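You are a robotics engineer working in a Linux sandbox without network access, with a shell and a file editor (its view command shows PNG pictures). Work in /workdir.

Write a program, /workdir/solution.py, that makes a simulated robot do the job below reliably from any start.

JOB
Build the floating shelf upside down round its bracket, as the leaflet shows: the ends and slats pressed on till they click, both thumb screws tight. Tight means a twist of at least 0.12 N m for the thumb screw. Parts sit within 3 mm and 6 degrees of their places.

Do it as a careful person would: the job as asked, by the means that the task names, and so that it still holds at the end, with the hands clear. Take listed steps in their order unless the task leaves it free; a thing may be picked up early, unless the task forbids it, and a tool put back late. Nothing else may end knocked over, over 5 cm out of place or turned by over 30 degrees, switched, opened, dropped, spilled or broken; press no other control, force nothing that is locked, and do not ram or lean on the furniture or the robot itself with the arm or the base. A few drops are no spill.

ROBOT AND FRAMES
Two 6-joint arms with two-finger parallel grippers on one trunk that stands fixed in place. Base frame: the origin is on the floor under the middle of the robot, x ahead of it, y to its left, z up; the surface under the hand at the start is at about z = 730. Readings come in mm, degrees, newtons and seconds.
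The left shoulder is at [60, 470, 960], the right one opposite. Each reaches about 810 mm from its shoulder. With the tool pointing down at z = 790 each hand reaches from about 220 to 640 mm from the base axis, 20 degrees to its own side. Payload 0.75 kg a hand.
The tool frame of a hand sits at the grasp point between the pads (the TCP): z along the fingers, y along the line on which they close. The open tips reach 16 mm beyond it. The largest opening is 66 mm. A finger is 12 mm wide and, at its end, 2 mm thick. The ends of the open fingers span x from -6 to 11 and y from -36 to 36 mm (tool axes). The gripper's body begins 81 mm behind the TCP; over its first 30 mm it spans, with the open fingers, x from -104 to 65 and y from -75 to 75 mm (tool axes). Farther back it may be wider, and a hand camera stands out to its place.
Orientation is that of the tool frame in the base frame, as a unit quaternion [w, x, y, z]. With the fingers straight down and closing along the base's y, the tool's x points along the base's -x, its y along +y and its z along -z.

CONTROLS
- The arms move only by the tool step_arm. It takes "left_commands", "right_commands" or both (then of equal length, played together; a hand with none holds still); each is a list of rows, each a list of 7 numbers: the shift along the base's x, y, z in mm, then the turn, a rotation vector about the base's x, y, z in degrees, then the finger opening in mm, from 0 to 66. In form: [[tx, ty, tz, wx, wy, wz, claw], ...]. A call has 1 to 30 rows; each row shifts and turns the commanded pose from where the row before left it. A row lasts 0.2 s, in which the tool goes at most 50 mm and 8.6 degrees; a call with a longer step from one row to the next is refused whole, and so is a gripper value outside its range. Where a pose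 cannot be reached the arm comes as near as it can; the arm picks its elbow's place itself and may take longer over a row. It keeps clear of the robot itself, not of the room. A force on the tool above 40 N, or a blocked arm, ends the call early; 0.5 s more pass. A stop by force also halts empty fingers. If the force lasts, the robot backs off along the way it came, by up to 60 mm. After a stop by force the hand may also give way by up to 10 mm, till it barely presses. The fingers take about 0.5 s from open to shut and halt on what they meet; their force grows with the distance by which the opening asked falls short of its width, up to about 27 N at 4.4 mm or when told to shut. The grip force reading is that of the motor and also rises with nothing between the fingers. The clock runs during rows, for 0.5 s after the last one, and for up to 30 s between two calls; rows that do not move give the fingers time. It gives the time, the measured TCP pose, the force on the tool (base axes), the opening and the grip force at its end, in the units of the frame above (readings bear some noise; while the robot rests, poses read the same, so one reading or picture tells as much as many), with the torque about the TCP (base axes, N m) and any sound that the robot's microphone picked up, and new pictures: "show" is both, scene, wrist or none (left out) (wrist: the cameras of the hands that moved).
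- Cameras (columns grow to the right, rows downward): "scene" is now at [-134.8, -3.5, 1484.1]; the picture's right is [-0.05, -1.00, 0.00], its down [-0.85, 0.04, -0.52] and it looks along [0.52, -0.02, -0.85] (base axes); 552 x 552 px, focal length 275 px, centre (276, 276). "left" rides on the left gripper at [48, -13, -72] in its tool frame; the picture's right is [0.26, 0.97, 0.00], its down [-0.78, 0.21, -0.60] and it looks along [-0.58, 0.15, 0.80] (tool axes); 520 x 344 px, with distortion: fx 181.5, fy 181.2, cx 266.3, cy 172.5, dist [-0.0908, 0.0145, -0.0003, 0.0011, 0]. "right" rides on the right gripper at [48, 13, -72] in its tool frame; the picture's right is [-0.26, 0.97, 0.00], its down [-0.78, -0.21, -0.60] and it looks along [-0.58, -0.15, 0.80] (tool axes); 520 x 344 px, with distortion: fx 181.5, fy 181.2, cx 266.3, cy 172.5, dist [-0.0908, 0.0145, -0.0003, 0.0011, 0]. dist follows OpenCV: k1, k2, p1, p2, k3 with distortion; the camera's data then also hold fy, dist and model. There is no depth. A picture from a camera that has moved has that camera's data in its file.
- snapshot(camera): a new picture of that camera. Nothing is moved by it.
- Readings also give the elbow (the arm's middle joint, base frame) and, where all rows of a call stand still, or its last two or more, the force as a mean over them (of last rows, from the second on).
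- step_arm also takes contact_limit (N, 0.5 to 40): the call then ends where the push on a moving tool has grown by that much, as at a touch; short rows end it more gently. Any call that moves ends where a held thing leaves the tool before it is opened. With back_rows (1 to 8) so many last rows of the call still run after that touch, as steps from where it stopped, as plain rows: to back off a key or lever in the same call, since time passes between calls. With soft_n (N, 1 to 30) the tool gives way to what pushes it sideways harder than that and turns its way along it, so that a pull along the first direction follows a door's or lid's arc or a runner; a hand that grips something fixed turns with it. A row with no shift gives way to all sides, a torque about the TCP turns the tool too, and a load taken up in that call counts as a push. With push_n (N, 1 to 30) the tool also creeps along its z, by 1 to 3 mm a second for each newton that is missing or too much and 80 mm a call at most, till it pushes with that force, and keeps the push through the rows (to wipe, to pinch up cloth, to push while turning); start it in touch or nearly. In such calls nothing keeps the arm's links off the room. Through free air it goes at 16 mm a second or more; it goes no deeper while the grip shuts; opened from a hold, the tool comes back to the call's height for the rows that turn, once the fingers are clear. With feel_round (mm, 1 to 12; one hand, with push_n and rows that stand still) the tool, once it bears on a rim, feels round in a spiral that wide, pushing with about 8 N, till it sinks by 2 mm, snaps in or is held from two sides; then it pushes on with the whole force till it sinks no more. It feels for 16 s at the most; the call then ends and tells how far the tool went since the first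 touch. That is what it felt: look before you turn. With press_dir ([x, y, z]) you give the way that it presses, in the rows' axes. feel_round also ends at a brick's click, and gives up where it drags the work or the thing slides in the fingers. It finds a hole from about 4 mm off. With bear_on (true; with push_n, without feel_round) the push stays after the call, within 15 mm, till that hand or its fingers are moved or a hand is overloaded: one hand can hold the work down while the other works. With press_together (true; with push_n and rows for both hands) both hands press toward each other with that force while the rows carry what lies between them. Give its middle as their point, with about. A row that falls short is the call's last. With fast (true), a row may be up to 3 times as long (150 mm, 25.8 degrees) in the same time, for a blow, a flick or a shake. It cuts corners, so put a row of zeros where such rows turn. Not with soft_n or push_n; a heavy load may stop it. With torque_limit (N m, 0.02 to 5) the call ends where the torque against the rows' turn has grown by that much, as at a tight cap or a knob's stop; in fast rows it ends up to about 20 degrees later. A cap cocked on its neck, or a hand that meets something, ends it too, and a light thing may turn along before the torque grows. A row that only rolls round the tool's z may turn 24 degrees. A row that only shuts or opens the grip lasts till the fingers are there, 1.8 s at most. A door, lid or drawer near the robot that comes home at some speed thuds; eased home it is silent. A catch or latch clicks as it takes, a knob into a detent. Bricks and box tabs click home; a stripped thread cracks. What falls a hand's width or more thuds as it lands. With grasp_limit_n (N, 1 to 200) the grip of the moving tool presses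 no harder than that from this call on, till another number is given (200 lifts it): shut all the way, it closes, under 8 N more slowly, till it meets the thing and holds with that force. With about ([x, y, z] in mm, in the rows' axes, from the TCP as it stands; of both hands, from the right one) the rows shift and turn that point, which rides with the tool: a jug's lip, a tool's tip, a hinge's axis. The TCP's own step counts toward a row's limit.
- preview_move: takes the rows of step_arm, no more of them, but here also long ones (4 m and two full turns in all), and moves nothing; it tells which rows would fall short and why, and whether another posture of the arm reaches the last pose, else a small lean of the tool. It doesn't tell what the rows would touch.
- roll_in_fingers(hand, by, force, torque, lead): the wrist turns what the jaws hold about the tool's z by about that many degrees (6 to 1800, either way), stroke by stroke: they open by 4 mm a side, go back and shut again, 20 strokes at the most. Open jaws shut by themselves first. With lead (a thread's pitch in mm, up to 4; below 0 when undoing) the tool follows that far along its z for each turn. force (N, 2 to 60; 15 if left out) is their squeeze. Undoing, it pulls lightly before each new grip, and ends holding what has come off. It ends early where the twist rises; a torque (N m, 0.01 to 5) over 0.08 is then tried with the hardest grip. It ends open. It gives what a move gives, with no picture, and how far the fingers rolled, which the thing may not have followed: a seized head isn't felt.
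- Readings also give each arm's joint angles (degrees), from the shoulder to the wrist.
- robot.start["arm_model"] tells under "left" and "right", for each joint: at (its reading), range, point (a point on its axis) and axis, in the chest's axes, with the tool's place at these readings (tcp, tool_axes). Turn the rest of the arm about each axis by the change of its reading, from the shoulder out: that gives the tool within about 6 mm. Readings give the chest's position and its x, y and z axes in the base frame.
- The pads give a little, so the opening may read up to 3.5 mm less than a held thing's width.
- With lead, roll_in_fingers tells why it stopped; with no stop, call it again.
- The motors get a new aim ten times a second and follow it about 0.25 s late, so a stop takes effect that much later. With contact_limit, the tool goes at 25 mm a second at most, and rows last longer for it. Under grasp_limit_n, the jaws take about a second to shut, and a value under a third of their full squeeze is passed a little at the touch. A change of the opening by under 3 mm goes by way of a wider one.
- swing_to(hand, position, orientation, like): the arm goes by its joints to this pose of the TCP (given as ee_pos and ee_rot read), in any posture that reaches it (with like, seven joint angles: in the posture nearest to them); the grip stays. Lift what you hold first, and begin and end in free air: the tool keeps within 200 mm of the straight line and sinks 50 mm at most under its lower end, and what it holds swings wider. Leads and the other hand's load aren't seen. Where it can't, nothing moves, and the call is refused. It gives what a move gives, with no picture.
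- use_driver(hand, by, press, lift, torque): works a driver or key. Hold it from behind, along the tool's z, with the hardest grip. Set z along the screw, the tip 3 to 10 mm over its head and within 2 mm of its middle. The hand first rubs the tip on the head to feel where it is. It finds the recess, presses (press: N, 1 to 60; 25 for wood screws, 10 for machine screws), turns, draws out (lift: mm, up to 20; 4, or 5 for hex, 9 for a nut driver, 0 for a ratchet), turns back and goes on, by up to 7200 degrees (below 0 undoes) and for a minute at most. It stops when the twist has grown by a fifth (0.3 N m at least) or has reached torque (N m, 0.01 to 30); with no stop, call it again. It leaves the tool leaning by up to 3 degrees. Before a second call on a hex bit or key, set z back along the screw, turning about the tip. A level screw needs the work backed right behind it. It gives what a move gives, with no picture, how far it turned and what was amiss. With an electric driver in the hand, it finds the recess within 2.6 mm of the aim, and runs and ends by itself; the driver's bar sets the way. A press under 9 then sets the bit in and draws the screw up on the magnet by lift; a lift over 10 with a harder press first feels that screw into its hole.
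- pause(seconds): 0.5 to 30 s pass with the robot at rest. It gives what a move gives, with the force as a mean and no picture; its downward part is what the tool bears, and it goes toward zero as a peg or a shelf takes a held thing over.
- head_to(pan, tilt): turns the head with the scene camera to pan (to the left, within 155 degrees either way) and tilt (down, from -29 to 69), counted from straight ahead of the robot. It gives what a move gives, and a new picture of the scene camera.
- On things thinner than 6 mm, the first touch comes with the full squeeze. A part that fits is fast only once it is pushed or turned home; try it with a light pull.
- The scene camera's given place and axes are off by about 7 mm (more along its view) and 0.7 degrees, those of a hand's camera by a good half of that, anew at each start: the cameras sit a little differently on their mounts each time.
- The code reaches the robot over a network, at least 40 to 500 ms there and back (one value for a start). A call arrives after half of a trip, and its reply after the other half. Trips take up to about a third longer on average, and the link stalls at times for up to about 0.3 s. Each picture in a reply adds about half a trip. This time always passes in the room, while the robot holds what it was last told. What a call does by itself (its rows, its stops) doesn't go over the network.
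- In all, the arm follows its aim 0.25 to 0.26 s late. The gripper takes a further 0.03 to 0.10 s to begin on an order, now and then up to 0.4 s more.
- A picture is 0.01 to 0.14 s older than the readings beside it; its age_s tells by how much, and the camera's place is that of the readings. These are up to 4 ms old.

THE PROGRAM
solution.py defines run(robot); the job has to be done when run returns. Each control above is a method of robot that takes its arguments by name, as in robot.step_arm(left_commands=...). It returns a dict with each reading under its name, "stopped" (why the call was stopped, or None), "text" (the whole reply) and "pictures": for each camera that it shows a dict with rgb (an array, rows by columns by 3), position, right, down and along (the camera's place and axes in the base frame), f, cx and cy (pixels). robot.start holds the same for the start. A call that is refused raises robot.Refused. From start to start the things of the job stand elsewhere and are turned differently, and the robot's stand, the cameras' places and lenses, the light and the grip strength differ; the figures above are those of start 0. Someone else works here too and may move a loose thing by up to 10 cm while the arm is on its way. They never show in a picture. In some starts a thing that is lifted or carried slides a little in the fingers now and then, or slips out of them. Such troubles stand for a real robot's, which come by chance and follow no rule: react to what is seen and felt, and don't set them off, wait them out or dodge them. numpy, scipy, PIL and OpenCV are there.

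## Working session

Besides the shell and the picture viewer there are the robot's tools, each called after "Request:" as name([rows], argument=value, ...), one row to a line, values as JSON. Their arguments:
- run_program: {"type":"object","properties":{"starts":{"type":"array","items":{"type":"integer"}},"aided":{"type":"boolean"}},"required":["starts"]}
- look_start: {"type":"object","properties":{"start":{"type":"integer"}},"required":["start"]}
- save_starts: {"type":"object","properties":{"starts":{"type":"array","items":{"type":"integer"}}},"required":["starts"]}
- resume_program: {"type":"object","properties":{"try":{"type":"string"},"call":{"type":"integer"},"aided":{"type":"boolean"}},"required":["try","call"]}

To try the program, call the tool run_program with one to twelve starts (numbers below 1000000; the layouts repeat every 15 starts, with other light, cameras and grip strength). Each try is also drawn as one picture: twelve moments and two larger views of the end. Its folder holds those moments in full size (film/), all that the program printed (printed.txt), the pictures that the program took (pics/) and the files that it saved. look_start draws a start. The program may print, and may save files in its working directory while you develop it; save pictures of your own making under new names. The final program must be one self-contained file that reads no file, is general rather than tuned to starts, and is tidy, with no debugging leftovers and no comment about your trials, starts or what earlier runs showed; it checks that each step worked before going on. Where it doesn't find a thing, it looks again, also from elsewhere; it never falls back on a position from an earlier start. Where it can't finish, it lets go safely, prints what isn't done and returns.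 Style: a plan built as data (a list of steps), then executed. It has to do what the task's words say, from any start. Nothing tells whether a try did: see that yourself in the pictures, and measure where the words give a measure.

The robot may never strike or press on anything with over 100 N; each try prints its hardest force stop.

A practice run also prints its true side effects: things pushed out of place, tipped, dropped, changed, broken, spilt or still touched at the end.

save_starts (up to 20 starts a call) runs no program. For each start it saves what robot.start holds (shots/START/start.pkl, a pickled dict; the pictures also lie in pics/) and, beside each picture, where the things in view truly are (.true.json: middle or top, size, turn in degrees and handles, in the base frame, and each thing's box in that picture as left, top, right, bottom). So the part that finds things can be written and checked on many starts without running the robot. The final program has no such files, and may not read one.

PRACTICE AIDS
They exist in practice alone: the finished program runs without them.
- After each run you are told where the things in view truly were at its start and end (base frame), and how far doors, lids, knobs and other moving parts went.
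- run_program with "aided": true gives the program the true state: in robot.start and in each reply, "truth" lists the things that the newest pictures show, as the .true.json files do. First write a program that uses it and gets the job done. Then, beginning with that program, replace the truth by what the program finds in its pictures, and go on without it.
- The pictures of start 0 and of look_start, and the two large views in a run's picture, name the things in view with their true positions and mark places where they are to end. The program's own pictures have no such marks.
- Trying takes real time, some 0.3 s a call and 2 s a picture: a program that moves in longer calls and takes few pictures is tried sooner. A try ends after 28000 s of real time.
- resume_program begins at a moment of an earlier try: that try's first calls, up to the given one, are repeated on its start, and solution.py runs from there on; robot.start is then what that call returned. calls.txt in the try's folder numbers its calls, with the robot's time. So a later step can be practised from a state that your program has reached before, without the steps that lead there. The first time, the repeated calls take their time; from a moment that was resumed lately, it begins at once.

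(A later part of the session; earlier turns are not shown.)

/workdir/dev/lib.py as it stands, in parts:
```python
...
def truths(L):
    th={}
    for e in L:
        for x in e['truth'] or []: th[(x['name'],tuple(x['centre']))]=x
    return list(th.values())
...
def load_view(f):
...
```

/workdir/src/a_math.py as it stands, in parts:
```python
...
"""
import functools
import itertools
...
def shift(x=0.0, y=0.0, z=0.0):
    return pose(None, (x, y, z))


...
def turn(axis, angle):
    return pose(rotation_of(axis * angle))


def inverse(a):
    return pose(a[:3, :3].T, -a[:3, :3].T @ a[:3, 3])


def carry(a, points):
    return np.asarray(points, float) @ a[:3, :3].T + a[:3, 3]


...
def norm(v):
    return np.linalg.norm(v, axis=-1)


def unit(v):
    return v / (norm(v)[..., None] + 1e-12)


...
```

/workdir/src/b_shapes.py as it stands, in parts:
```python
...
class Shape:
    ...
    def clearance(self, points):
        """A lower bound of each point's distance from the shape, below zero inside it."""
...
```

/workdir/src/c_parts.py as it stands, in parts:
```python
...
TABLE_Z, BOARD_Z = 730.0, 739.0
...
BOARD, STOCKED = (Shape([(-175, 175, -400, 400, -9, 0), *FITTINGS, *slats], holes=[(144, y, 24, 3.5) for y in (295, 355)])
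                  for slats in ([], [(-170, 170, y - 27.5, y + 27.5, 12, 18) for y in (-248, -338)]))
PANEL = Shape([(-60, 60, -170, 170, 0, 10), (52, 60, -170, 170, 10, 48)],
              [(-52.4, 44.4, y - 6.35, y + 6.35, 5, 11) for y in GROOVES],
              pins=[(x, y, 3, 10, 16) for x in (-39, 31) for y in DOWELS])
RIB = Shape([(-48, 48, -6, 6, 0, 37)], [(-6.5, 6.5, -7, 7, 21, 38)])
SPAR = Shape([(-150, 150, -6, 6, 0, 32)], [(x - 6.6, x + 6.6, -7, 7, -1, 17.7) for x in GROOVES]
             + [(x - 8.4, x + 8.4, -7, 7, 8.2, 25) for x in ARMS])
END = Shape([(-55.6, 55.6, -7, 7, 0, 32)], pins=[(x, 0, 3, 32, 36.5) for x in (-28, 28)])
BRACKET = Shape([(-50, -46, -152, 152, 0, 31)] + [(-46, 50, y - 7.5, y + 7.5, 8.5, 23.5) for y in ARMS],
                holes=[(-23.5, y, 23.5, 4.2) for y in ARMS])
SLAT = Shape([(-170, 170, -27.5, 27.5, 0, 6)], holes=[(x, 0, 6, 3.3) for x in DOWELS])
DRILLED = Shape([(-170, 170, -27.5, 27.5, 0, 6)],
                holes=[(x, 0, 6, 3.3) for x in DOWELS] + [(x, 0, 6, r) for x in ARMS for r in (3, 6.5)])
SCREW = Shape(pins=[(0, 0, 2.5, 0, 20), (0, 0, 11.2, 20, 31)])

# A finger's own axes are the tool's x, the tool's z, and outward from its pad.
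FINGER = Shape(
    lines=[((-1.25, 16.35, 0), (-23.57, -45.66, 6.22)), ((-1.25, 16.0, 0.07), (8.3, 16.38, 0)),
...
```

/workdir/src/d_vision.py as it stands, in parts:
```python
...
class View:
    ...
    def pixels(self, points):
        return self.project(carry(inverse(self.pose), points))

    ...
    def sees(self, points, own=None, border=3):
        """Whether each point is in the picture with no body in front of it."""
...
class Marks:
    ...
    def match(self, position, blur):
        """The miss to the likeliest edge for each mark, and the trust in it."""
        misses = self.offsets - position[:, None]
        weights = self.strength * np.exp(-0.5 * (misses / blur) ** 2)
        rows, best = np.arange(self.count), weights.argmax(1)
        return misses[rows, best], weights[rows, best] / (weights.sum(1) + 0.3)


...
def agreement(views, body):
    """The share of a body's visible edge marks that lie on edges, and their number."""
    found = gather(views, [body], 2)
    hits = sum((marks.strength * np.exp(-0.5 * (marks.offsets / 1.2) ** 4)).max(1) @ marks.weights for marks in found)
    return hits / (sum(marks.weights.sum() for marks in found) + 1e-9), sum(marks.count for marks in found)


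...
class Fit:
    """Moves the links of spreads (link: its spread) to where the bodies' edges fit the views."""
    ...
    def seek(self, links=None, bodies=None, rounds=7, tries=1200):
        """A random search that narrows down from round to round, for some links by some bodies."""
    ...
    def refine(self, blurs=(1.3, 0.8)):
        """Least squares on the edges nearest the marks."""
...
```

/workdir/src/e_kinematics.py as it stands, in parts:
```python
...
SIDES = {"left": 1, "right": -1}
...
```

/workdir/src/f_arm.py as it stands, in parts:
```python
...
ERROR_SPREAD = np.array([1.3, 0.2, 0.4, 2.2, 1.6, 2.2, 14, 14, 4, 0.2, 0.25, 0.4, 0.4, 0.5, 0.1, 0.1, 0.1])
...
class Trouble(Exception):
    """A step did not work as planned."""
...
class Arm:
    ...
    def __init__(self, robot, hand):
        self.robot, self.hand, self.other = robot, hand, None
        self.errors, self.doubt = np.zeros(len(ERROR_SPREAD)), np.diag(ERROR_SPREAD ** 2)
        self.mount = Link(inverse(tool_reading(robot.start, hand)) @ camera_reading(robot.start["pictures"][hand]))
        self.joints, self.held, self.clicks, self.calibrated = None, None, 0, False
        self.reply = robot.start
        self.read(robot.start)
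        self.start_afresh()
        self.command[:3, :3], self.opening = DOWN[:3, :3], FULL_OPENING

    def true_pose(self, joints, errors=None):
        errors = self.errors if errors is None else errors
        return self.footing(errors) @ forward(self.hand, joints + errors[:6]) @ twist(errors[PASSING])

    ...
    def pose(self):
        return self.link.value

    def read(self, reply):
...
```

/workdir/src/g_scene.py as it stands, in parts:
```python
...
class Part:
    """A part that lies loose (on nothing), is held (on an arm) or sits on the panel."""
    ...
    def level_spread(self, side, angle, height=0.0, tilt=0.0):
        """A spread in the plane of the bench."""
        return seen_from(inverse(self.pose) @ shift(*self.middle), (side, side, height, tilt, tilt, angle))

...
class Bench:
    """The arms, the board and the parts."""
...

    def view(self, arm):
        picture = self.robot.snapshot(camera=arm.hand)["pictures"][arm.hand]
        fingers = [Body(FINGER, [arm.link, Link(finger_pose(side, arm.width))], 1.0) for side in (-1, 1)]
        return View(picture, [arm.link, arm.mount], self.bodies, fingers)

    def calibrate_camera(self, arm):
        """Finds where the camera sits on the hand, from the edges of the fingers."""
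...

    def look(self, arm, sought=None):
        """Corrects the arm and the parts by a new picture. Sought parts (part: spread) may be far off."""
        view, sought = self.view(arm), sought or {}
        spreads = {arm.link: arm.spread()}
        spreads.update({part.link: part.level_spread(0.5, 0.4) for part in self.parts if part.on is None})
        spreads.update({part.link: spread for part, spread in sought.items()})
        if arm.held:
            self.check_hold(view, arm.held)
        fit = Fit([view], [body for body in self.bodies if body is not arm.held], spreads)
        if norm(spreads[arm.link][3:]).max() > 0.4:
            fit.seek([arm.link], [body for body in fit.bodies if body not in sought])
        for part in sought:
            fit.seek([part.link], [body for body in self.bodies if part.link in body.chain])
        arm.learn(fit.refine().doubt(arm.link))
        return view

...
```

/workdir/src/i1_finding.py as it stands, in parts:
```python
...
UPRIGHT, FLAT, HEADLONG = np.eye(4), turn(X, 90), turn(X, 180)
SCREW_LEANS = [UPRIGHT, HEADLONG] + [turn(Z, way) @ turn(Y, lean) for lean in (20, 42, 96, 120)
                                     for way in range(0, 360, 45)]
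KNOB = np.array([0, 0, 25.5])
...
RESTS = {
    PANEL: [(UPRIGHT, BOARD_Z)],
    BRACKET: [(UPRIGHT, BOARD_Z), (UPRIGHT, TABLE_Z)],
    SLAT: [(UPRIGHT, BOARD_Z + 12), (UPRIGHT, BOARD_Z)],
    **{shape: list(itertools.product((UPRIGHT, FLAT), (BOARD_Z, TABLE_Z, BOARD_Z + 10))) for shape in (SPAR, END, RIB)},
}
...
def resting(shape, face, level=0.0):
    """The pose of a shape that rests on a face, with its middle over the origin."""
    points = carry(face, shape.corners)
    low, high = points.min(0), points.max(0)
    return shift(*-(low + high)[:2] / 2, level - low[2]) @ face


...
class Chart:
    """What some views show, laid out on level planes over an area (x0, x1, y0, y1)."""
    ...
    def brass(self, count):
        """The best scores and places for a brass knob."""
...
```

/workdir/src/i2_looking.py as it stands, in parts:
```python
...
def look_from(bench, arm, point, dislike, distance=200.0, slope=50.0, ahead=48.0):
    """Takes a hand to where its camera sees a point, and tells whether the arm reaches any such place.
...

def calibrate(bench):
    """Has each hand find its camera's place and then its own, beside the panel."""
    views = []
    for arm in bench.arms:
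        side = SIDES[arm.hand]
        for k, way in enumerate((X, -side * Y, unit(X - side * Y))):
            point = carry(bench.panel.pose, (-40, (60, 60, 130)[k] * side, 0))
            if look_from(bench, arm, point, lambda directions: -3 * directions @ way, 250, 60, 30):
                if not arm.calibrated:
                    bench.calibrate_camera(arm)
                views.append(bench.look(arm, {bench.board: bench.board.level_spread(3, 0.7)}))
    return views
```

```bash
cd /workdir; python - <<'E'
s=open('/workdir/src/i2_looking.py').read()
s=s[:s.index("def calibrate(bench)")]+'''def calibrate(bench, arm):
    """Has a hand find its camera's place, and then its own from three pictures of the panel."""
    side, shots, board, panel = SIDES[arm.hand], [], bench.board, bench.panel
    for way, aside in ((-side * Y, 60), (unit(X - side * Y), 130), (X, 60)):
        if look_from(bench, arm, carry(panel.pose, (-40, aside * side, 0)), lambda ways: -3 * ways @ way, 250, 60, 30):
            if not arm.calibrated:
                bench.calibrate_camera(arm)
            shots.append((arm.joints, arm.link, bench.view(arm)))
    before = board.link.value, panel.link.value
    for order in itertools.permutations(shots):
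        arm.forget()
        board.link.value, panel.link.value = before
        for arm.joints, arm.link, view in order:
            arm.link.value = arm.true_pose(arm.joints)
            bench.look(arm, {board: board.level_spread(3, 0.7)}, view)
        arm.read(arm.reply)
        if min((agreement([view], panel)[0] for *_, view in shots), default=0) > 0.55:
            return [view for *_, view in shots]
    raise Trouble(f"the {arm.hand} hand's pictures do not fit the panel")
'''
open('/workdir/src/i2_looking.py','w').write(s)
s=open('/workdir/src/g_scene.py').read()
s=s.replace("def look(self, arm, sought=None):","def look(self, arm, sought=None, view=None):").replace("view, sought = self.view(arm), sought or {}","view, sought = view or self.view(arm), sought or {}")
open('/workdir/src/g_scene.py','w').write(s)
s=open('/workdir/src/f_arm.py').read()
s=s.replace("""        self.errors, self.doubt = np.zeros(len(ERROR_SPREAD)), np.diag(ERROR_SPREAD ** 2)
        self.mount""","""        self.forget()
        self.mount""").replace("""    def true_pose(self""","""    def forget(self):
        self.errors, self.doubt = np.zeros(len(ERROR_SPREAD)), np.diag(ERROR_SPREAD ** 2)

    def true_pose(self""")
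open('/workdir/src/f_arm.py','w').write(s)

s=open('/workdir/src/i1_finding.py').read()
s+='''

def floor_under(bench, spots):
    """The height of the table, the board or the panel under each of some spots."""
    result = np.full(spots.shape[:-1], TABLE_Z)
    for body, top in ((bench.board, 0), (bench.panel, 10)):
        local = carry(inverse(body.pose), np.concatenate([spots, result[..., None]], -1))
        result[(abs(local[..., :2]) < body.shape.high[:2]).all(-1)] = BOARD_Z + top
    return result


def overlap(part, others):
    """The share of a part's outline that lies well inside other things."""
    points = carry(part.pose, part.shape.points)
    inside = [other.shape.clearance(carry(inverse(other.pose), points)) < -2 for other in others]
    near = [other.shape is not PANEL and norm(other.middle - part.middle) < 15 for other in others]
    return max(np.any([points[:, 2] < TABLE_Z - 3, *inside], 0).mean(), any(near))


def nearest_views(views, point, count=5):
    seeing = [view for view in views if view.sees(point + np.array([[0, 0, 22.0]]), border=12)[0]]
    return sorted(seeing, key=lambda view: norm(view.pose[:3, 3] - point))[:count]


def try_out(views, part, *spreads):
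    """Fits a part that the views do not yet hold, and tells how well they bear it out."""
    views = [copy.copy(view) for view in views]
    for view in views:
        view.bodies = [*view.bodies, part]
    for spread in spreads:
        Fit(views, [part], {part.link: part.level_spread(*spread)}).seek(rounds=4, tries=400).refine()
    share, count = agreement(views, part)
    return share * count / (count + 8)


def lightness(views, part):
    """How light a part's upper side is against the whole picture."""
    top = max((carry(part.pose, hull) for hull in part.shape.hulls), key=lambda hull: np.ptp(hull, axis=0).max())
    points = (top + 2 * top.mean(0)) / 3
    ratios = []
    for view in views:
        columns, rows = view.pixels(points).round().clip(0, view.size - 1).astype(int).T
        ratios.append(np.median(view.rgb[rows, columns].mean(1)) / np.percentile(view.rgb.mean(2), 70))
    return np.median(ratios)


def guesses(bench, chart, name, count):
    """Fitted poses that a kind of part may have in a chart, each with its score."""
    shape, found = KIT[name][0], []
    if shape is SCREW:
        for tint, knob in chart.brass(count + 2):
            views, trials = nearest_views(chart.views, knob), []
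            for lean in SCREW_LEANS if views and tint > 0.04 else ():
                part = Part(name, shape, shift(*knob) @ lean @ shift(*-KNOB))
                if carry(part.pose, shape.corners)[:, 2].min() > TABLE_Z - 7:
                    trials.append((try_out(views, part, (2, 8, 2.5, 8)), part))
            if trials:
                found.append(max(trials, key=lambda trial: trial[0] - overlap(trial[1], bench.bodies)))
                NOTE('brass',tint,knob,found[-1][0])
        return found
    floor, matches = floor_under(bench, chart.grid), []
    for face, level in RESTS[shape]:
        allowed = abs(floor - level) < (13 if level > BOARD_Z + 10 else 1)
        if allowed.any():
            angles = range(0, 360 if face is FLAT or shape is BRACKET else 180, 2 if np.ptp(shape.corners) > 200 else 4)
            matches += chart.matches(shape, resting(shape, face, level), angles, allowed, count + 2)
    for score, place in sorted(matches, key=lambda match: -match[0])[:2 * count + 2]:
        part = Part(name, shape, place)
        views = nearest_views(chart.views, part.middle)
        if views:
            found.append((try_out(views, part, (2, 2, 2.5, 3)), part))
            NOTE(name,score,part.middle,found[-1][0],lightness(views,part),part.pose[2,:3])
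    return found


def find_parts(bench, views, area):
    """Adds to the bench those of its missing parts that the views show, the large ones first."""
    for names in (("bracket", "drilled slat", "plain slat", "spar"), ("end", "rib"), ("thumb screw",)):
        names = [name for name in names if bench.missing(name)]
        if not names:
            continue
        for view in views:
            view.bodies = [body for body in bench.bodies if not isinstance(body.on, Arm)] + view.fingers
        chart = Chart(views, area, 2.5)
        found = [guess for name in names for guess in guesses(bench, chart, name, bench.missing(name))]
        for score, part in sorted(found, key=lambda guess: -guess[0]):
            if score > 0.45 and bench.missing(part.name) and overlap(part, bench.bodies) < 0.1:
                bench.parts.append(part)
                part.score=score
'''
open('/workdir/src/i1_finding.py','w').write(s)
s=open('/workdir/src/g_scene.py').read()
s=s.replace("""    def view(self, arm):""","""    def missing(self, name):
        return KIT[name][1] - sum(part.name == name for part in self.parts)

    def view(self, arm):""")
open('/workdir/src/g_scene.py','w').write(s)
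s=open('/workdir/src/c_parts.py').read()
s=s.replace("""
# A finger's own""","""KIT = {"rib": (RIB, 3), "spar": (SPAR, 1), "end": (END, 2), "bracket": (BRACKET, 1), "plain slat": (SLAT, 1),
       "drilled slat": (DRILLED, 1), "thumb screw": (SCREW, 2)}

# A finger's own""")
open('/workdir/src/c_parts.py','w').write(s)
E
sed -i 's/^import functools/import copy\nimport functools/' src/a_math.py
cat > dev/det.py <<'E'
exec(open('/workdir/dev/lib.py').read())
V='-v' in sys.argv
def NOTE(*a):
    if V: print('   ',*[np.round(x,2) if not isinstance(x,str) else x for x in a])
for run in [r for a in sys.argv[1:] if a[0]!='-' for r in sorted(glob.glob(f'runs/03[678]_start{a}'))]:
    views=[load_view(f) for f in sorted(glob.glob(run+'/v0*.pkl'))]
    th=truths([v.d for v in views]); bench=Bench.__new__(Bench); last=views[-1]
    bench.board=Part('board',BOARD,last.d['board']); bench.panel=last.parts[0]; bench.parts=[bench.panel]
    bx,by=bench.board.pose[:2,3]; t=time.process_time()
    find_parts(bench,views,(bx-250,bx+260,by-440,by+470))
    tb=[x for x in th if 'board' in x['name']][0]; G=shift(*tb['centre'][:2],739)@turn(Z,tb['yaw']+90)@inverse(bench.board.pose)
    out=[]
    for x in th:
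        nm=[n for n in KIT if n in x['name']]
        if not nm: continue
        c=[p for p in bench.parts if p.name==nm[0]]
        p=min(c,key=lambda p:norm(carry(G,p.middle)-x['centre']),default=None)
        if p is None: out.append('%s MISSING'%nm[0]); continue
        e=norm(carry(G,p.middle)-x['centre']); tilt=np.degrees(np.arccos(p.pose[2,2].clip(-1,1)))
        bad=e>4.5 or abs(tilt-x['tilt'])>8
        out.append(('%s%.2f'%(nm[0][0],p.score))+(' [BAD e%.0f t%.0f/%d %s]'%(e,tilt,x['tilt'],x['centre']) if bad else ('/t%.0f:%d'%(tilt,x['tilt']) if x['tilt'] or tilt>3 else '')))
    print(run[9:],'%.0fs'%(time.process_time()-t),*out,flush=True)
E
export OMP_NUM_THREADS=1 OPENBLAS_NUM_THREADS=1; python dev/det.py -v 110
```

```text
    bracket 0.48 [361.64   6.27 752.84] 0.64 0.75 [-0.   -0.01  1.  ]
    bracket 0.27 [368.29 226.96 752.98] 0.4 0.96 [-0.02 -0.03  1.  ]
    bracket 0.26 [383.03   6.36 753.54] 0.28 0.9 [ 0. -0.  1.]
    bracket 0.18 [ 453.84 -408.74  742.04] 0.27 0.48 [-0.    0.02  1.  ]
    drilled slat 0.51 [ 457.12 -244.54  753.56] 0.82 0.33 [-0.01  0.01  1.  ]
    drilled slat 0.31 [ 402.72 -243.09  753.24] 0.59 0.45 [-0.01  0.01  1.  ]
    drilled slat 0.27 [ 455.3  -334.4   753.93] 0.57 0.48 [-0.   -0.01  1.  ]
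    drilled slat 0.22 [ 460.94 -242.7   741.04] 0.58 0.33 [-0.08 -0.04  1.  ]
    plain slat 0.51 [ 457.41 -244.45  753.56] 0.79 0.33 [-0.01  0.02  1.  ]
    plain slat 0.46 [ 455.3  -334.36  753.99] 0.82 0.48 [-0.   -0.01  1.  ]
    plain slat 0.36 [ 403.95 -243.14  753.19] 0.7 0.46 [-0.01  0.01  1.  ]
    plain slat 0.27 [ 455.27 -334.49  753.7 ] 0.81 0.48 [-0.   -0.01  1.  ]
    spar 0.43 [469.81 219.01 756.8 ] 0.68 1.24 [0.01 0.04 1.  ]
    spar 0.33 [313.48   9.1  755.37] 0.43 1.03 [-0.01 -0.22  0.98]
    spar 0.32 [434.23 220.23 756.71] 0.42 1.15 [-0.    0.02  1.  ]
    spar 0.28 [246.7  -91.35 746.3 ] 0.44 0.65 [ 0.01 -0.01  1.  ]
    end 0.48 [512.73 348.74 759.41] 0.68 0.3 [-0.    0.03  1.  ]
    end 0.44 [511.44 288.92 758.85] 0.69 0.34 [-0. -0.  1.]
    end 0.4 [272.09 181.73 735.61] 0.47 0.86 [ 0.05  1.   -0.  ]
    end 0.4 [266.83 -25.81 737.01] 0.42 0.87 [-0.05  1.   -0.01]
    end 0.37 [266.88  77.15 739.42] 0.48 1.33 [0.06 1.   0.02]
    end 0.35 [268.28  19.13 734.91] 0.35 1.07 [ 0.07  1.   -0.06]
    rib 0.48 [271.05  77.81 734.13] 0.75 1.31 [ 0.    1.   -0.02]
    rib 0.42 [389.82 359.05 759.58] 0.79 1.22 [ 0.   -0.03  1.  ]
    rib 0.4 [464.43  45.35 755.92] 0.68 1.0 [ 0.   -0.06  1.  ]
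    rib 0.33 [442.76 352.58 758.85] 0.47 0.78 [ 0.02 -0.03  1.  ]
    rib 0.31 [267.06 -18.23 737.15] 0.39 0.86 [0.04 1.   0.02]
    rib 0.3 [268.76  35.23 738.95] 0.5 0.95 [ 0.12  0.99 -0.01]
    rib 0.3 [272.37 174.22 739.72] 0.46 0.84 [-0.11  0.99  0.02]
    rib 0.29 [266.75  23.02 734.23] 0.36 1.06 [ 0.03  1.   -0.04]
    brass 0.19 [652.29 195.91 754.  ] 0.63
    brass 0.19 [ 347.29 -241.59  754.  ] 0.42
    brass 0.16 [ 564.79 -246.59  760.  ] 0.55
    brass 0.15 [464.79 400.91 754.  ] 0.58
start110 34s r0.68/t3:0 r0.75/t91:90 r0.79 s0.68 b0.64 e0.69 e0.68 p0.82 d0.82 t0.58/t45:42 t0.63 [BAD e2 t8/0 [656.0, 198.0, 745.0]]
```

```bash
cd /workdir && ls && wc -l src/*.py dev/*.py
```

```text
dev
pics
runs
shots
solution.py
src
start0
   109 src/a_math.py
   122 src/b_shapes.py
    38 src/c_parts.py
   245 src/d_vision.py
    61 src/e_kinematics.py
   182 src/f_arm.py
   120 src/g_scene.py
   171 src/h_planning.py
   226 src/i1_finding.py
    75 src/i2_looking.py
   118 src/j_handling.py
   132 src/k_seating.py
    32 dev/base0.py
     5 dev/build.py
    29 dev/common.py
    22 dev/det.py
    16 dev/fing0.py
    19 dev/fing1.py
    38 dev/fing2.py
    24 dev/geo0.py
    11 dev/geo1.py
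    12 dev/geo2.py
    15 dev/geo3.py
    52 dev/hooks.py
    17 dev/id0.py
    12 dev/id1.py
    15 dev/kin0.py
     9 dev/kin1.py
     8 dev/kin2.py
    46 dev/kin3.py
    83 dev/lib.py
    19 dev/mont.py
    23 dev/ov0.py
     4 dev/show0.py
    21 dev/t.py
    31 dev/x1.py
    50 dev/x10.py
    25 dev/x11.py
    29 dev/x12.py
    31 dev/x13.py
    27 dev/x14.py
    53 dev/x15.py
    26 dev/x16.py
    45 dev/x17.py
    20 dev/x18.py
    60 dev/x19.py
    21 dev/x2.py
    33 dev/x20.py
    32 dev/x21.py
    10 dev/x22.py
    15 dev/x3.py
    11 dev/x4.py
    11 dev/x5.py
    49 dev/x6.py
    16 dev/x7.py
    19 dev/x8.py
    39 dev/x9.py
  2784 total
```

```bash
cd /workdir && cat src/a_math.py src/b_shapes.py src/c_parts.py
```

```text
"""Builds the floating shelf upside down round its bracket.

Lengths are in mm and angles in degrees. A pose is a 4 x 4 matrix. Things are found by
fitting edge models to the pictures, and the same fits correct the arms' readings.
"""
import copy
import functools
import itertools
import re

import cv2
import numpy as np
from scipy.linalg import block_diag
from scipy.spatial import ConvexHull
from scipy.spatial.transform import Rotation

# ---------------------------------------------------------------- poses

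X, Y, Z = np.eye(3)


def pose(rotation=None, place=(0, 0, 0)):
    result = np.eye(4)
    result[:3, 3] = place
    if rotation is not None:
        result[:3, :3] = rotation
    return result


def shift(x=0.0, y=0.0, z=0.0):
    return pose(None, (x, y, z))


def rotation_of(vector):
    """The rotation matrix of a rotation vector."""
    x, y, z = np.radians(vector)
    angle = np.sqrt(x * x + y * y + z * z) + 1e-12
    k = np.array([[0, -z, y], [z, 0, -x], [-y, x, 0]]) / angle
    return np.eye(3) + np.sin(angle) * k + (1 - np.cos(angle)) * k @ k


def vector_of(matrix):
    return Rotation.from_matrix(matrix[:3, :3]).as_rotvec(degrees=True)


def turn(axis, angle):
    return pose(rotation_of(axis * angle))


def inverse(a):
    return pose(a[:3, :3].T, -a[:3, :3].T @ a[:3, 3])


def carry(a, points):
    return np.asarray(points, float) @ a[:3, :3].T + a[:3, 3]


def twist(step):
    return pose(rotation_of(step[3:]), step[:3])


def gap(a, b):
    """The shift and turn, in a's own axes, that lead from pose a to pose b."""
    step = inverse(a) @ b
    return np.r_[step[:3, 3], vector_of(step)]


def moved(a, step):
    """Pose a shifted along the base's axes."""
    return pose(None, step) @ a


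def norm(v):
    return np.linalg.norm(v, axis=-1)


def unit(v):
    return v / (norm(v)[..., None] + 1e-12)


def heading(a):
    return np.degrees(np.arctan2(a[1, 0], a[0, 0]))


def between(a, b, share):
    """The pose at that share of the straight way from a to b."""
    return a @ twist(gap(a, b) * share)


def squared(matrix):
    """The rotation nearest to a matrix."""
    u, _, v = np.linalg.svd(matrix)
    return u @ v


class Link:
    """A pose that a fit may change. A chain of links places a thing or a camera."""

    def __init__(self, value):
        self.value = np.array(value, float)


def end_of(chain):
    result = np.eye(4)
    for link in chain:
        result = result @ link.value
    return result


# ---------------------------------------------------------------- shapes

EDGE_STEP = 2.0


def corners(box):
    return np.array(list(itertools.product(box[0:2], box[2:4], box[4:6])), float)


def ring(x, y, z, radius, count=16):
    angles = np.arange(count) * 2 * np.pi / count
    return np.c_[x + radius * np.cos(angles), y + radius * np.sin(angles), np.full(count, z)]


def outline(points):
    return list(zip(points, np.roll(points, -1, 0)))


def carve(boxes, cuts):
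    """The edges and the filled cells of a union of boxes less some other boxes."""
    every = np.array(list(boxes) + list(cuts), float)
    ticks = [np.unique(every[:, 2 * k:2 * k + 2]) for k in range(3)]
    middles = np.stack(np.meshgrid(*[(t[1:] + t[:-1]) / 2 for t in ticks], indexing="ij"), -1)
    inside = [((middles > box[::2]) & (middles < box[1::2])).all(-1) for box in every]
    filled = np.any(inside[:len(boxes)], 0) & ~np.any(inside[len(boxes):], 0)
    edges = []
    for k in range(3):
        u, v = [axis for axis in range(3) if axis != k]
        cells = np.pad(np.moveaxis(filled, k, 2), 1).astype(int)
        creased = (cells[1:, 1:] + cells[:-1, 1:] + cells[1:, :-1] + cells[:-1, :-1]) % 2
        changes = np.diff(creased, axis=2)
        for (i, j, first), (_, _, last) in zip(np.argwhere(changes > 0), np.argwhere(changes < 0)):
            ends = np.zeros((2, 3))
            ends[:, u], ends[:, v], ends[:, k] = ticks[u][i], ticks[v][j], ticks[k][[first, last]]
            edges.append(ends)
    solids, left = [], filled.copy()
    while left.any():
        low = np.argwhere(left)[0]
        high = low + 1
        for k in range(3):
            while high[k] < filled.shape[k]:
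                wider = high + np.eye(3, dtype=int)[k]
                if not filled[tuple(map(slice, low, wider))].all():
                    break
                high = wider
        left[tuple(map(slice, low, high))] = False
        solids.append([ticks[k][i] for k in range(3) for i in (low[k], high[k])])
    return edges, solids


class Shape:
    """Edges to look for, and convex solids that hide edges and stand in the way.

    Boxes and cuts are (x0, x1, y0, y1, z0, z1), pins (x, y, radius, z0, z1), holes
    (x, y, z, radius), lines pairs of points and hulls lists of points.
    """

    def __init__(self, boxes=(), cuts=(), pins=(), holes=(), lines=(), hulls=()):
        edges, cells = carve(boxes, cuts) if boxes else ([], [])
        edges += list(lines)
        hulls = [np.array(hull, float) for hull in hulls] + [corners(cell) for cell in cells]
        for x, y, radius, low, high in pins:
            hulls.append(np.r_[ring(x, y, low, radius), ring(x, y, high, radius)])
            edges += outline(ring(x, y, low, radius)) + outline(ring(x, y, high, radius))
        for hole in holes:
            edges += outline(ring(*hole, 12))
        self.pins, self.edges, self.hulls = pins, np.array(edges, float).reshape(-1, 2, 3), hulls
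        self.points, self.steps, self.owners = self.sample(self.edges)
        self.corners = np.concatenate(hulls)
        self.low, self.high = self.corners.min(0), self.corners.max(0)
        faces = [np.unique(ConvexHull(hull).equations.round(6), axis=0) for hull in hulls]
        most = max(map(len, faces))
        self.planes = np.array([np.resize(face, (most, 4)) for face in faces], np.float32)

    @staticmethod
    def sample(edges):
        spans = edges[:, 1] - edges[:, 0]
        counts = np.maximum(1, np.round(norm(spans) / EDGE_STEP)).astype(int)
        which = np.repeat(np.arange(len(edges)), counts)
        place = np.arange(counts.sum()) - np.repeat(np.cumsum(counts) - counts, counts) + 0.5
        steps = (spans / counts[:, None])[which]
        return edges[which, 0] + steps * place[:, None], steps, which

    def marks(self, eye):
        """Points on the edges and on the pins' outlines as seen from eye, their steps and their edges."""
        if not self.pins:
            return self.points, self.steps, self.owners
        sides = []
        for x, y, radius, low, high in self.pins:
            away = eye[:2] - (x, y)
            spread = np.arccos(min(1.0, radius / (norm(away) + 1e-9)))
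            for angle in np.arctan2(away[1], away[0]) + np.array([spread, -spread]):
                u, v = x + radius * np.cos(angle), y + radius * np.sin(angle)
                sides.append([(u, v, low), (u, v, high)])
        points, steps, owners = self.sample(np.array(sides))
        return np.r_[self.points, points], np.r_[self.steps, steps], np.r_[self.owners, owners + len(self.edges)]

    def hides(self, eye, points, grow=-0.1):
        """Whether the shape lies between the eye and each of the points."""
        rays = points - eye + 1e-9
        first, second = (self.low - 2 - eye) / rays, (self.high + 2 - eye) / rays
        result = (np.minimum(first, second).max(1).clip(0) < np.maximum(first, second).min(1).clip(None, 1))
        if result.any():
            normals = self.planes[..., :3]
            start = normals @ eye.astype(np.float32) + self.planes[..., 3] - grow
            rate = np.tensordot(rays[result].astype(np.float32), normals, (1, 2))
            crossing = -start / np.where(rate == 0, 1e-9, rate)
            enter = np.where(rate < 0, crossing, 0).max(2).clip(0)
            leave = np.where(rate >= 0, crossing, 1).min(2).clip(None, 1)
            result[result] = (enter < leave).any(1)
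        return result

    def clearance(self, points):
        """A lower bound of each point's distance from the shape, below zero inside it."""
        result = np.maximum(self.low - points, points - self.high).max(1)
        near = result < 25
        if near.any():
            heights = np.tensordot(points[near].astype(np.float32), self.planes[..., :3], (1, 2))
            result[near] = (heights + self.planes[..., 3]).max(2).min(1)
        return result


# ---------------------------------------------------------------- the parts
# Each part's origin is the middle of its foot, with x along its length and z up. The panel,
# the bracket and the board have y along their length and x away from the robot.

TABLE_Z, BOARD_Z = 730.0, 739.0
GROOVES, DOWELS, ARMS = (-60, 0, 60), (-163, 163), (-110, 110)

FITTINGS = [(128, 160, 265, 385, 0, 24), (-82, -72, -130, 130, 0, 8.5), (-115, -105, -388, -198, 0, 12),
            (105, 115, -388, -198, 0, 12)]
BOARD, STOCKED = (Shape([(-175, 175, -400, 400, -9, 0), *FITTINGS, *slats], holes=[(144, y, 24, 3.5) for y in (295, 355)])
                  for slats in ([], [(-170, 170, y - 27.5, y + 27.5, 12, 18) for y in (-248, -338)]))
PANEL = Shape([(-60, 60, -170, 170, 0, 10), (52, 60, -170, 170, 10, 48)],
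              [(-52.4, 44.4, y - 6.35, y + 6.35, 5, 11) for y in GROOVES],
              pins=[(x, y, 3, 10, 16) for x in (-39, 31) for y in DOWELS])
RIB = Shape([(-48, 48, -6, 6, 0, 37)], [(-6.5, 6.5, -7, 7, 21, 38)])
SPAR = Shape([(-150, 150, -6, 6, 0, 32)], [(x - 6.6, x + 6.6, -7, 7, -1, 17.7) for x in GROOVES]
             + [(x - 8.4, x + 8.4, -7, 7, 8.2, 25) for x in ARMS])
END = Shape([(-55.6, 55.6, -7, 7, 0, 32)], pins=[(x, 0, 3, 32, 36.5) for x in (-28, 28)])
BRACKET = Shape([(-50, -46, -152, 152, 0, 31)] + [(-46, 50, y - 7.5, y + 7.5, 8.5, 23.5) for y in ARMS],
                holes=[(-23.5, y, 23.5, 4.2) for y in ARMS])
SLAT = Shape([(-170, 170, -27.5, 27.5, 0, 6)], holes=[(x, 0, 6, 3.3) for x in DOWELS])
DRILLED = Shape([(-170, 170, -27.5, 27.5, 0, 6)],
                holes=[(x, 0, 6, 3.3) for x in DOWELS] + [(x, 0, 6, r) for x in ARMS for r in (3, 6.5)])
SCREW = Shape(pins=[(0, 0, 2.5, 0, 20), (0, 0, 11.2, 20, 31)])
KIT = {"rib": (RIB, 3), "spar": (SPAR, 1), "end": (END, 2), "bracket": (BRACKET, 1), "plain slat": (SLAT, 1),
       "drilled slat": (DRILLED, 1), "thumb screw": (SCREW, 2)}

# A finger's own axes are the tool's x, the tool's z, and outward from its pad.
FINGER = Shape(
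    lines=[((-1.25, 16.35, 0), (-23.57, -45.66, 6.22)), ((-1.25, 16.0, 0.07), (8.3, 16.38, 0)),
           ((8.38, 16.64, 1.87), (17.84, -29.73, 22.06))],
    hulls=[[(-1.2, 16, 0.1), (8.2, 16, 0.1), (-1.2, 16, 1.8), (8.2, 16, 1.8), (-26, -53, 7), (-26, -53, 16),
            (15, -38, 5.5), (20, -42, 26), (-12, -57, 27), (15, -57, 7)],
           np.r_[ring(21, -50, 7, 7.5, 8), ring(21, -50, 26, 7.5, 8)], corners((-16, 19.5, -82, -56, 7, 27))])


def finger_pose(side, opening):
    return pose(np.array([[1, 0, 0], [0, 0, side], [0, 1, 0]]), (0, side * opening / 2, 0))
```

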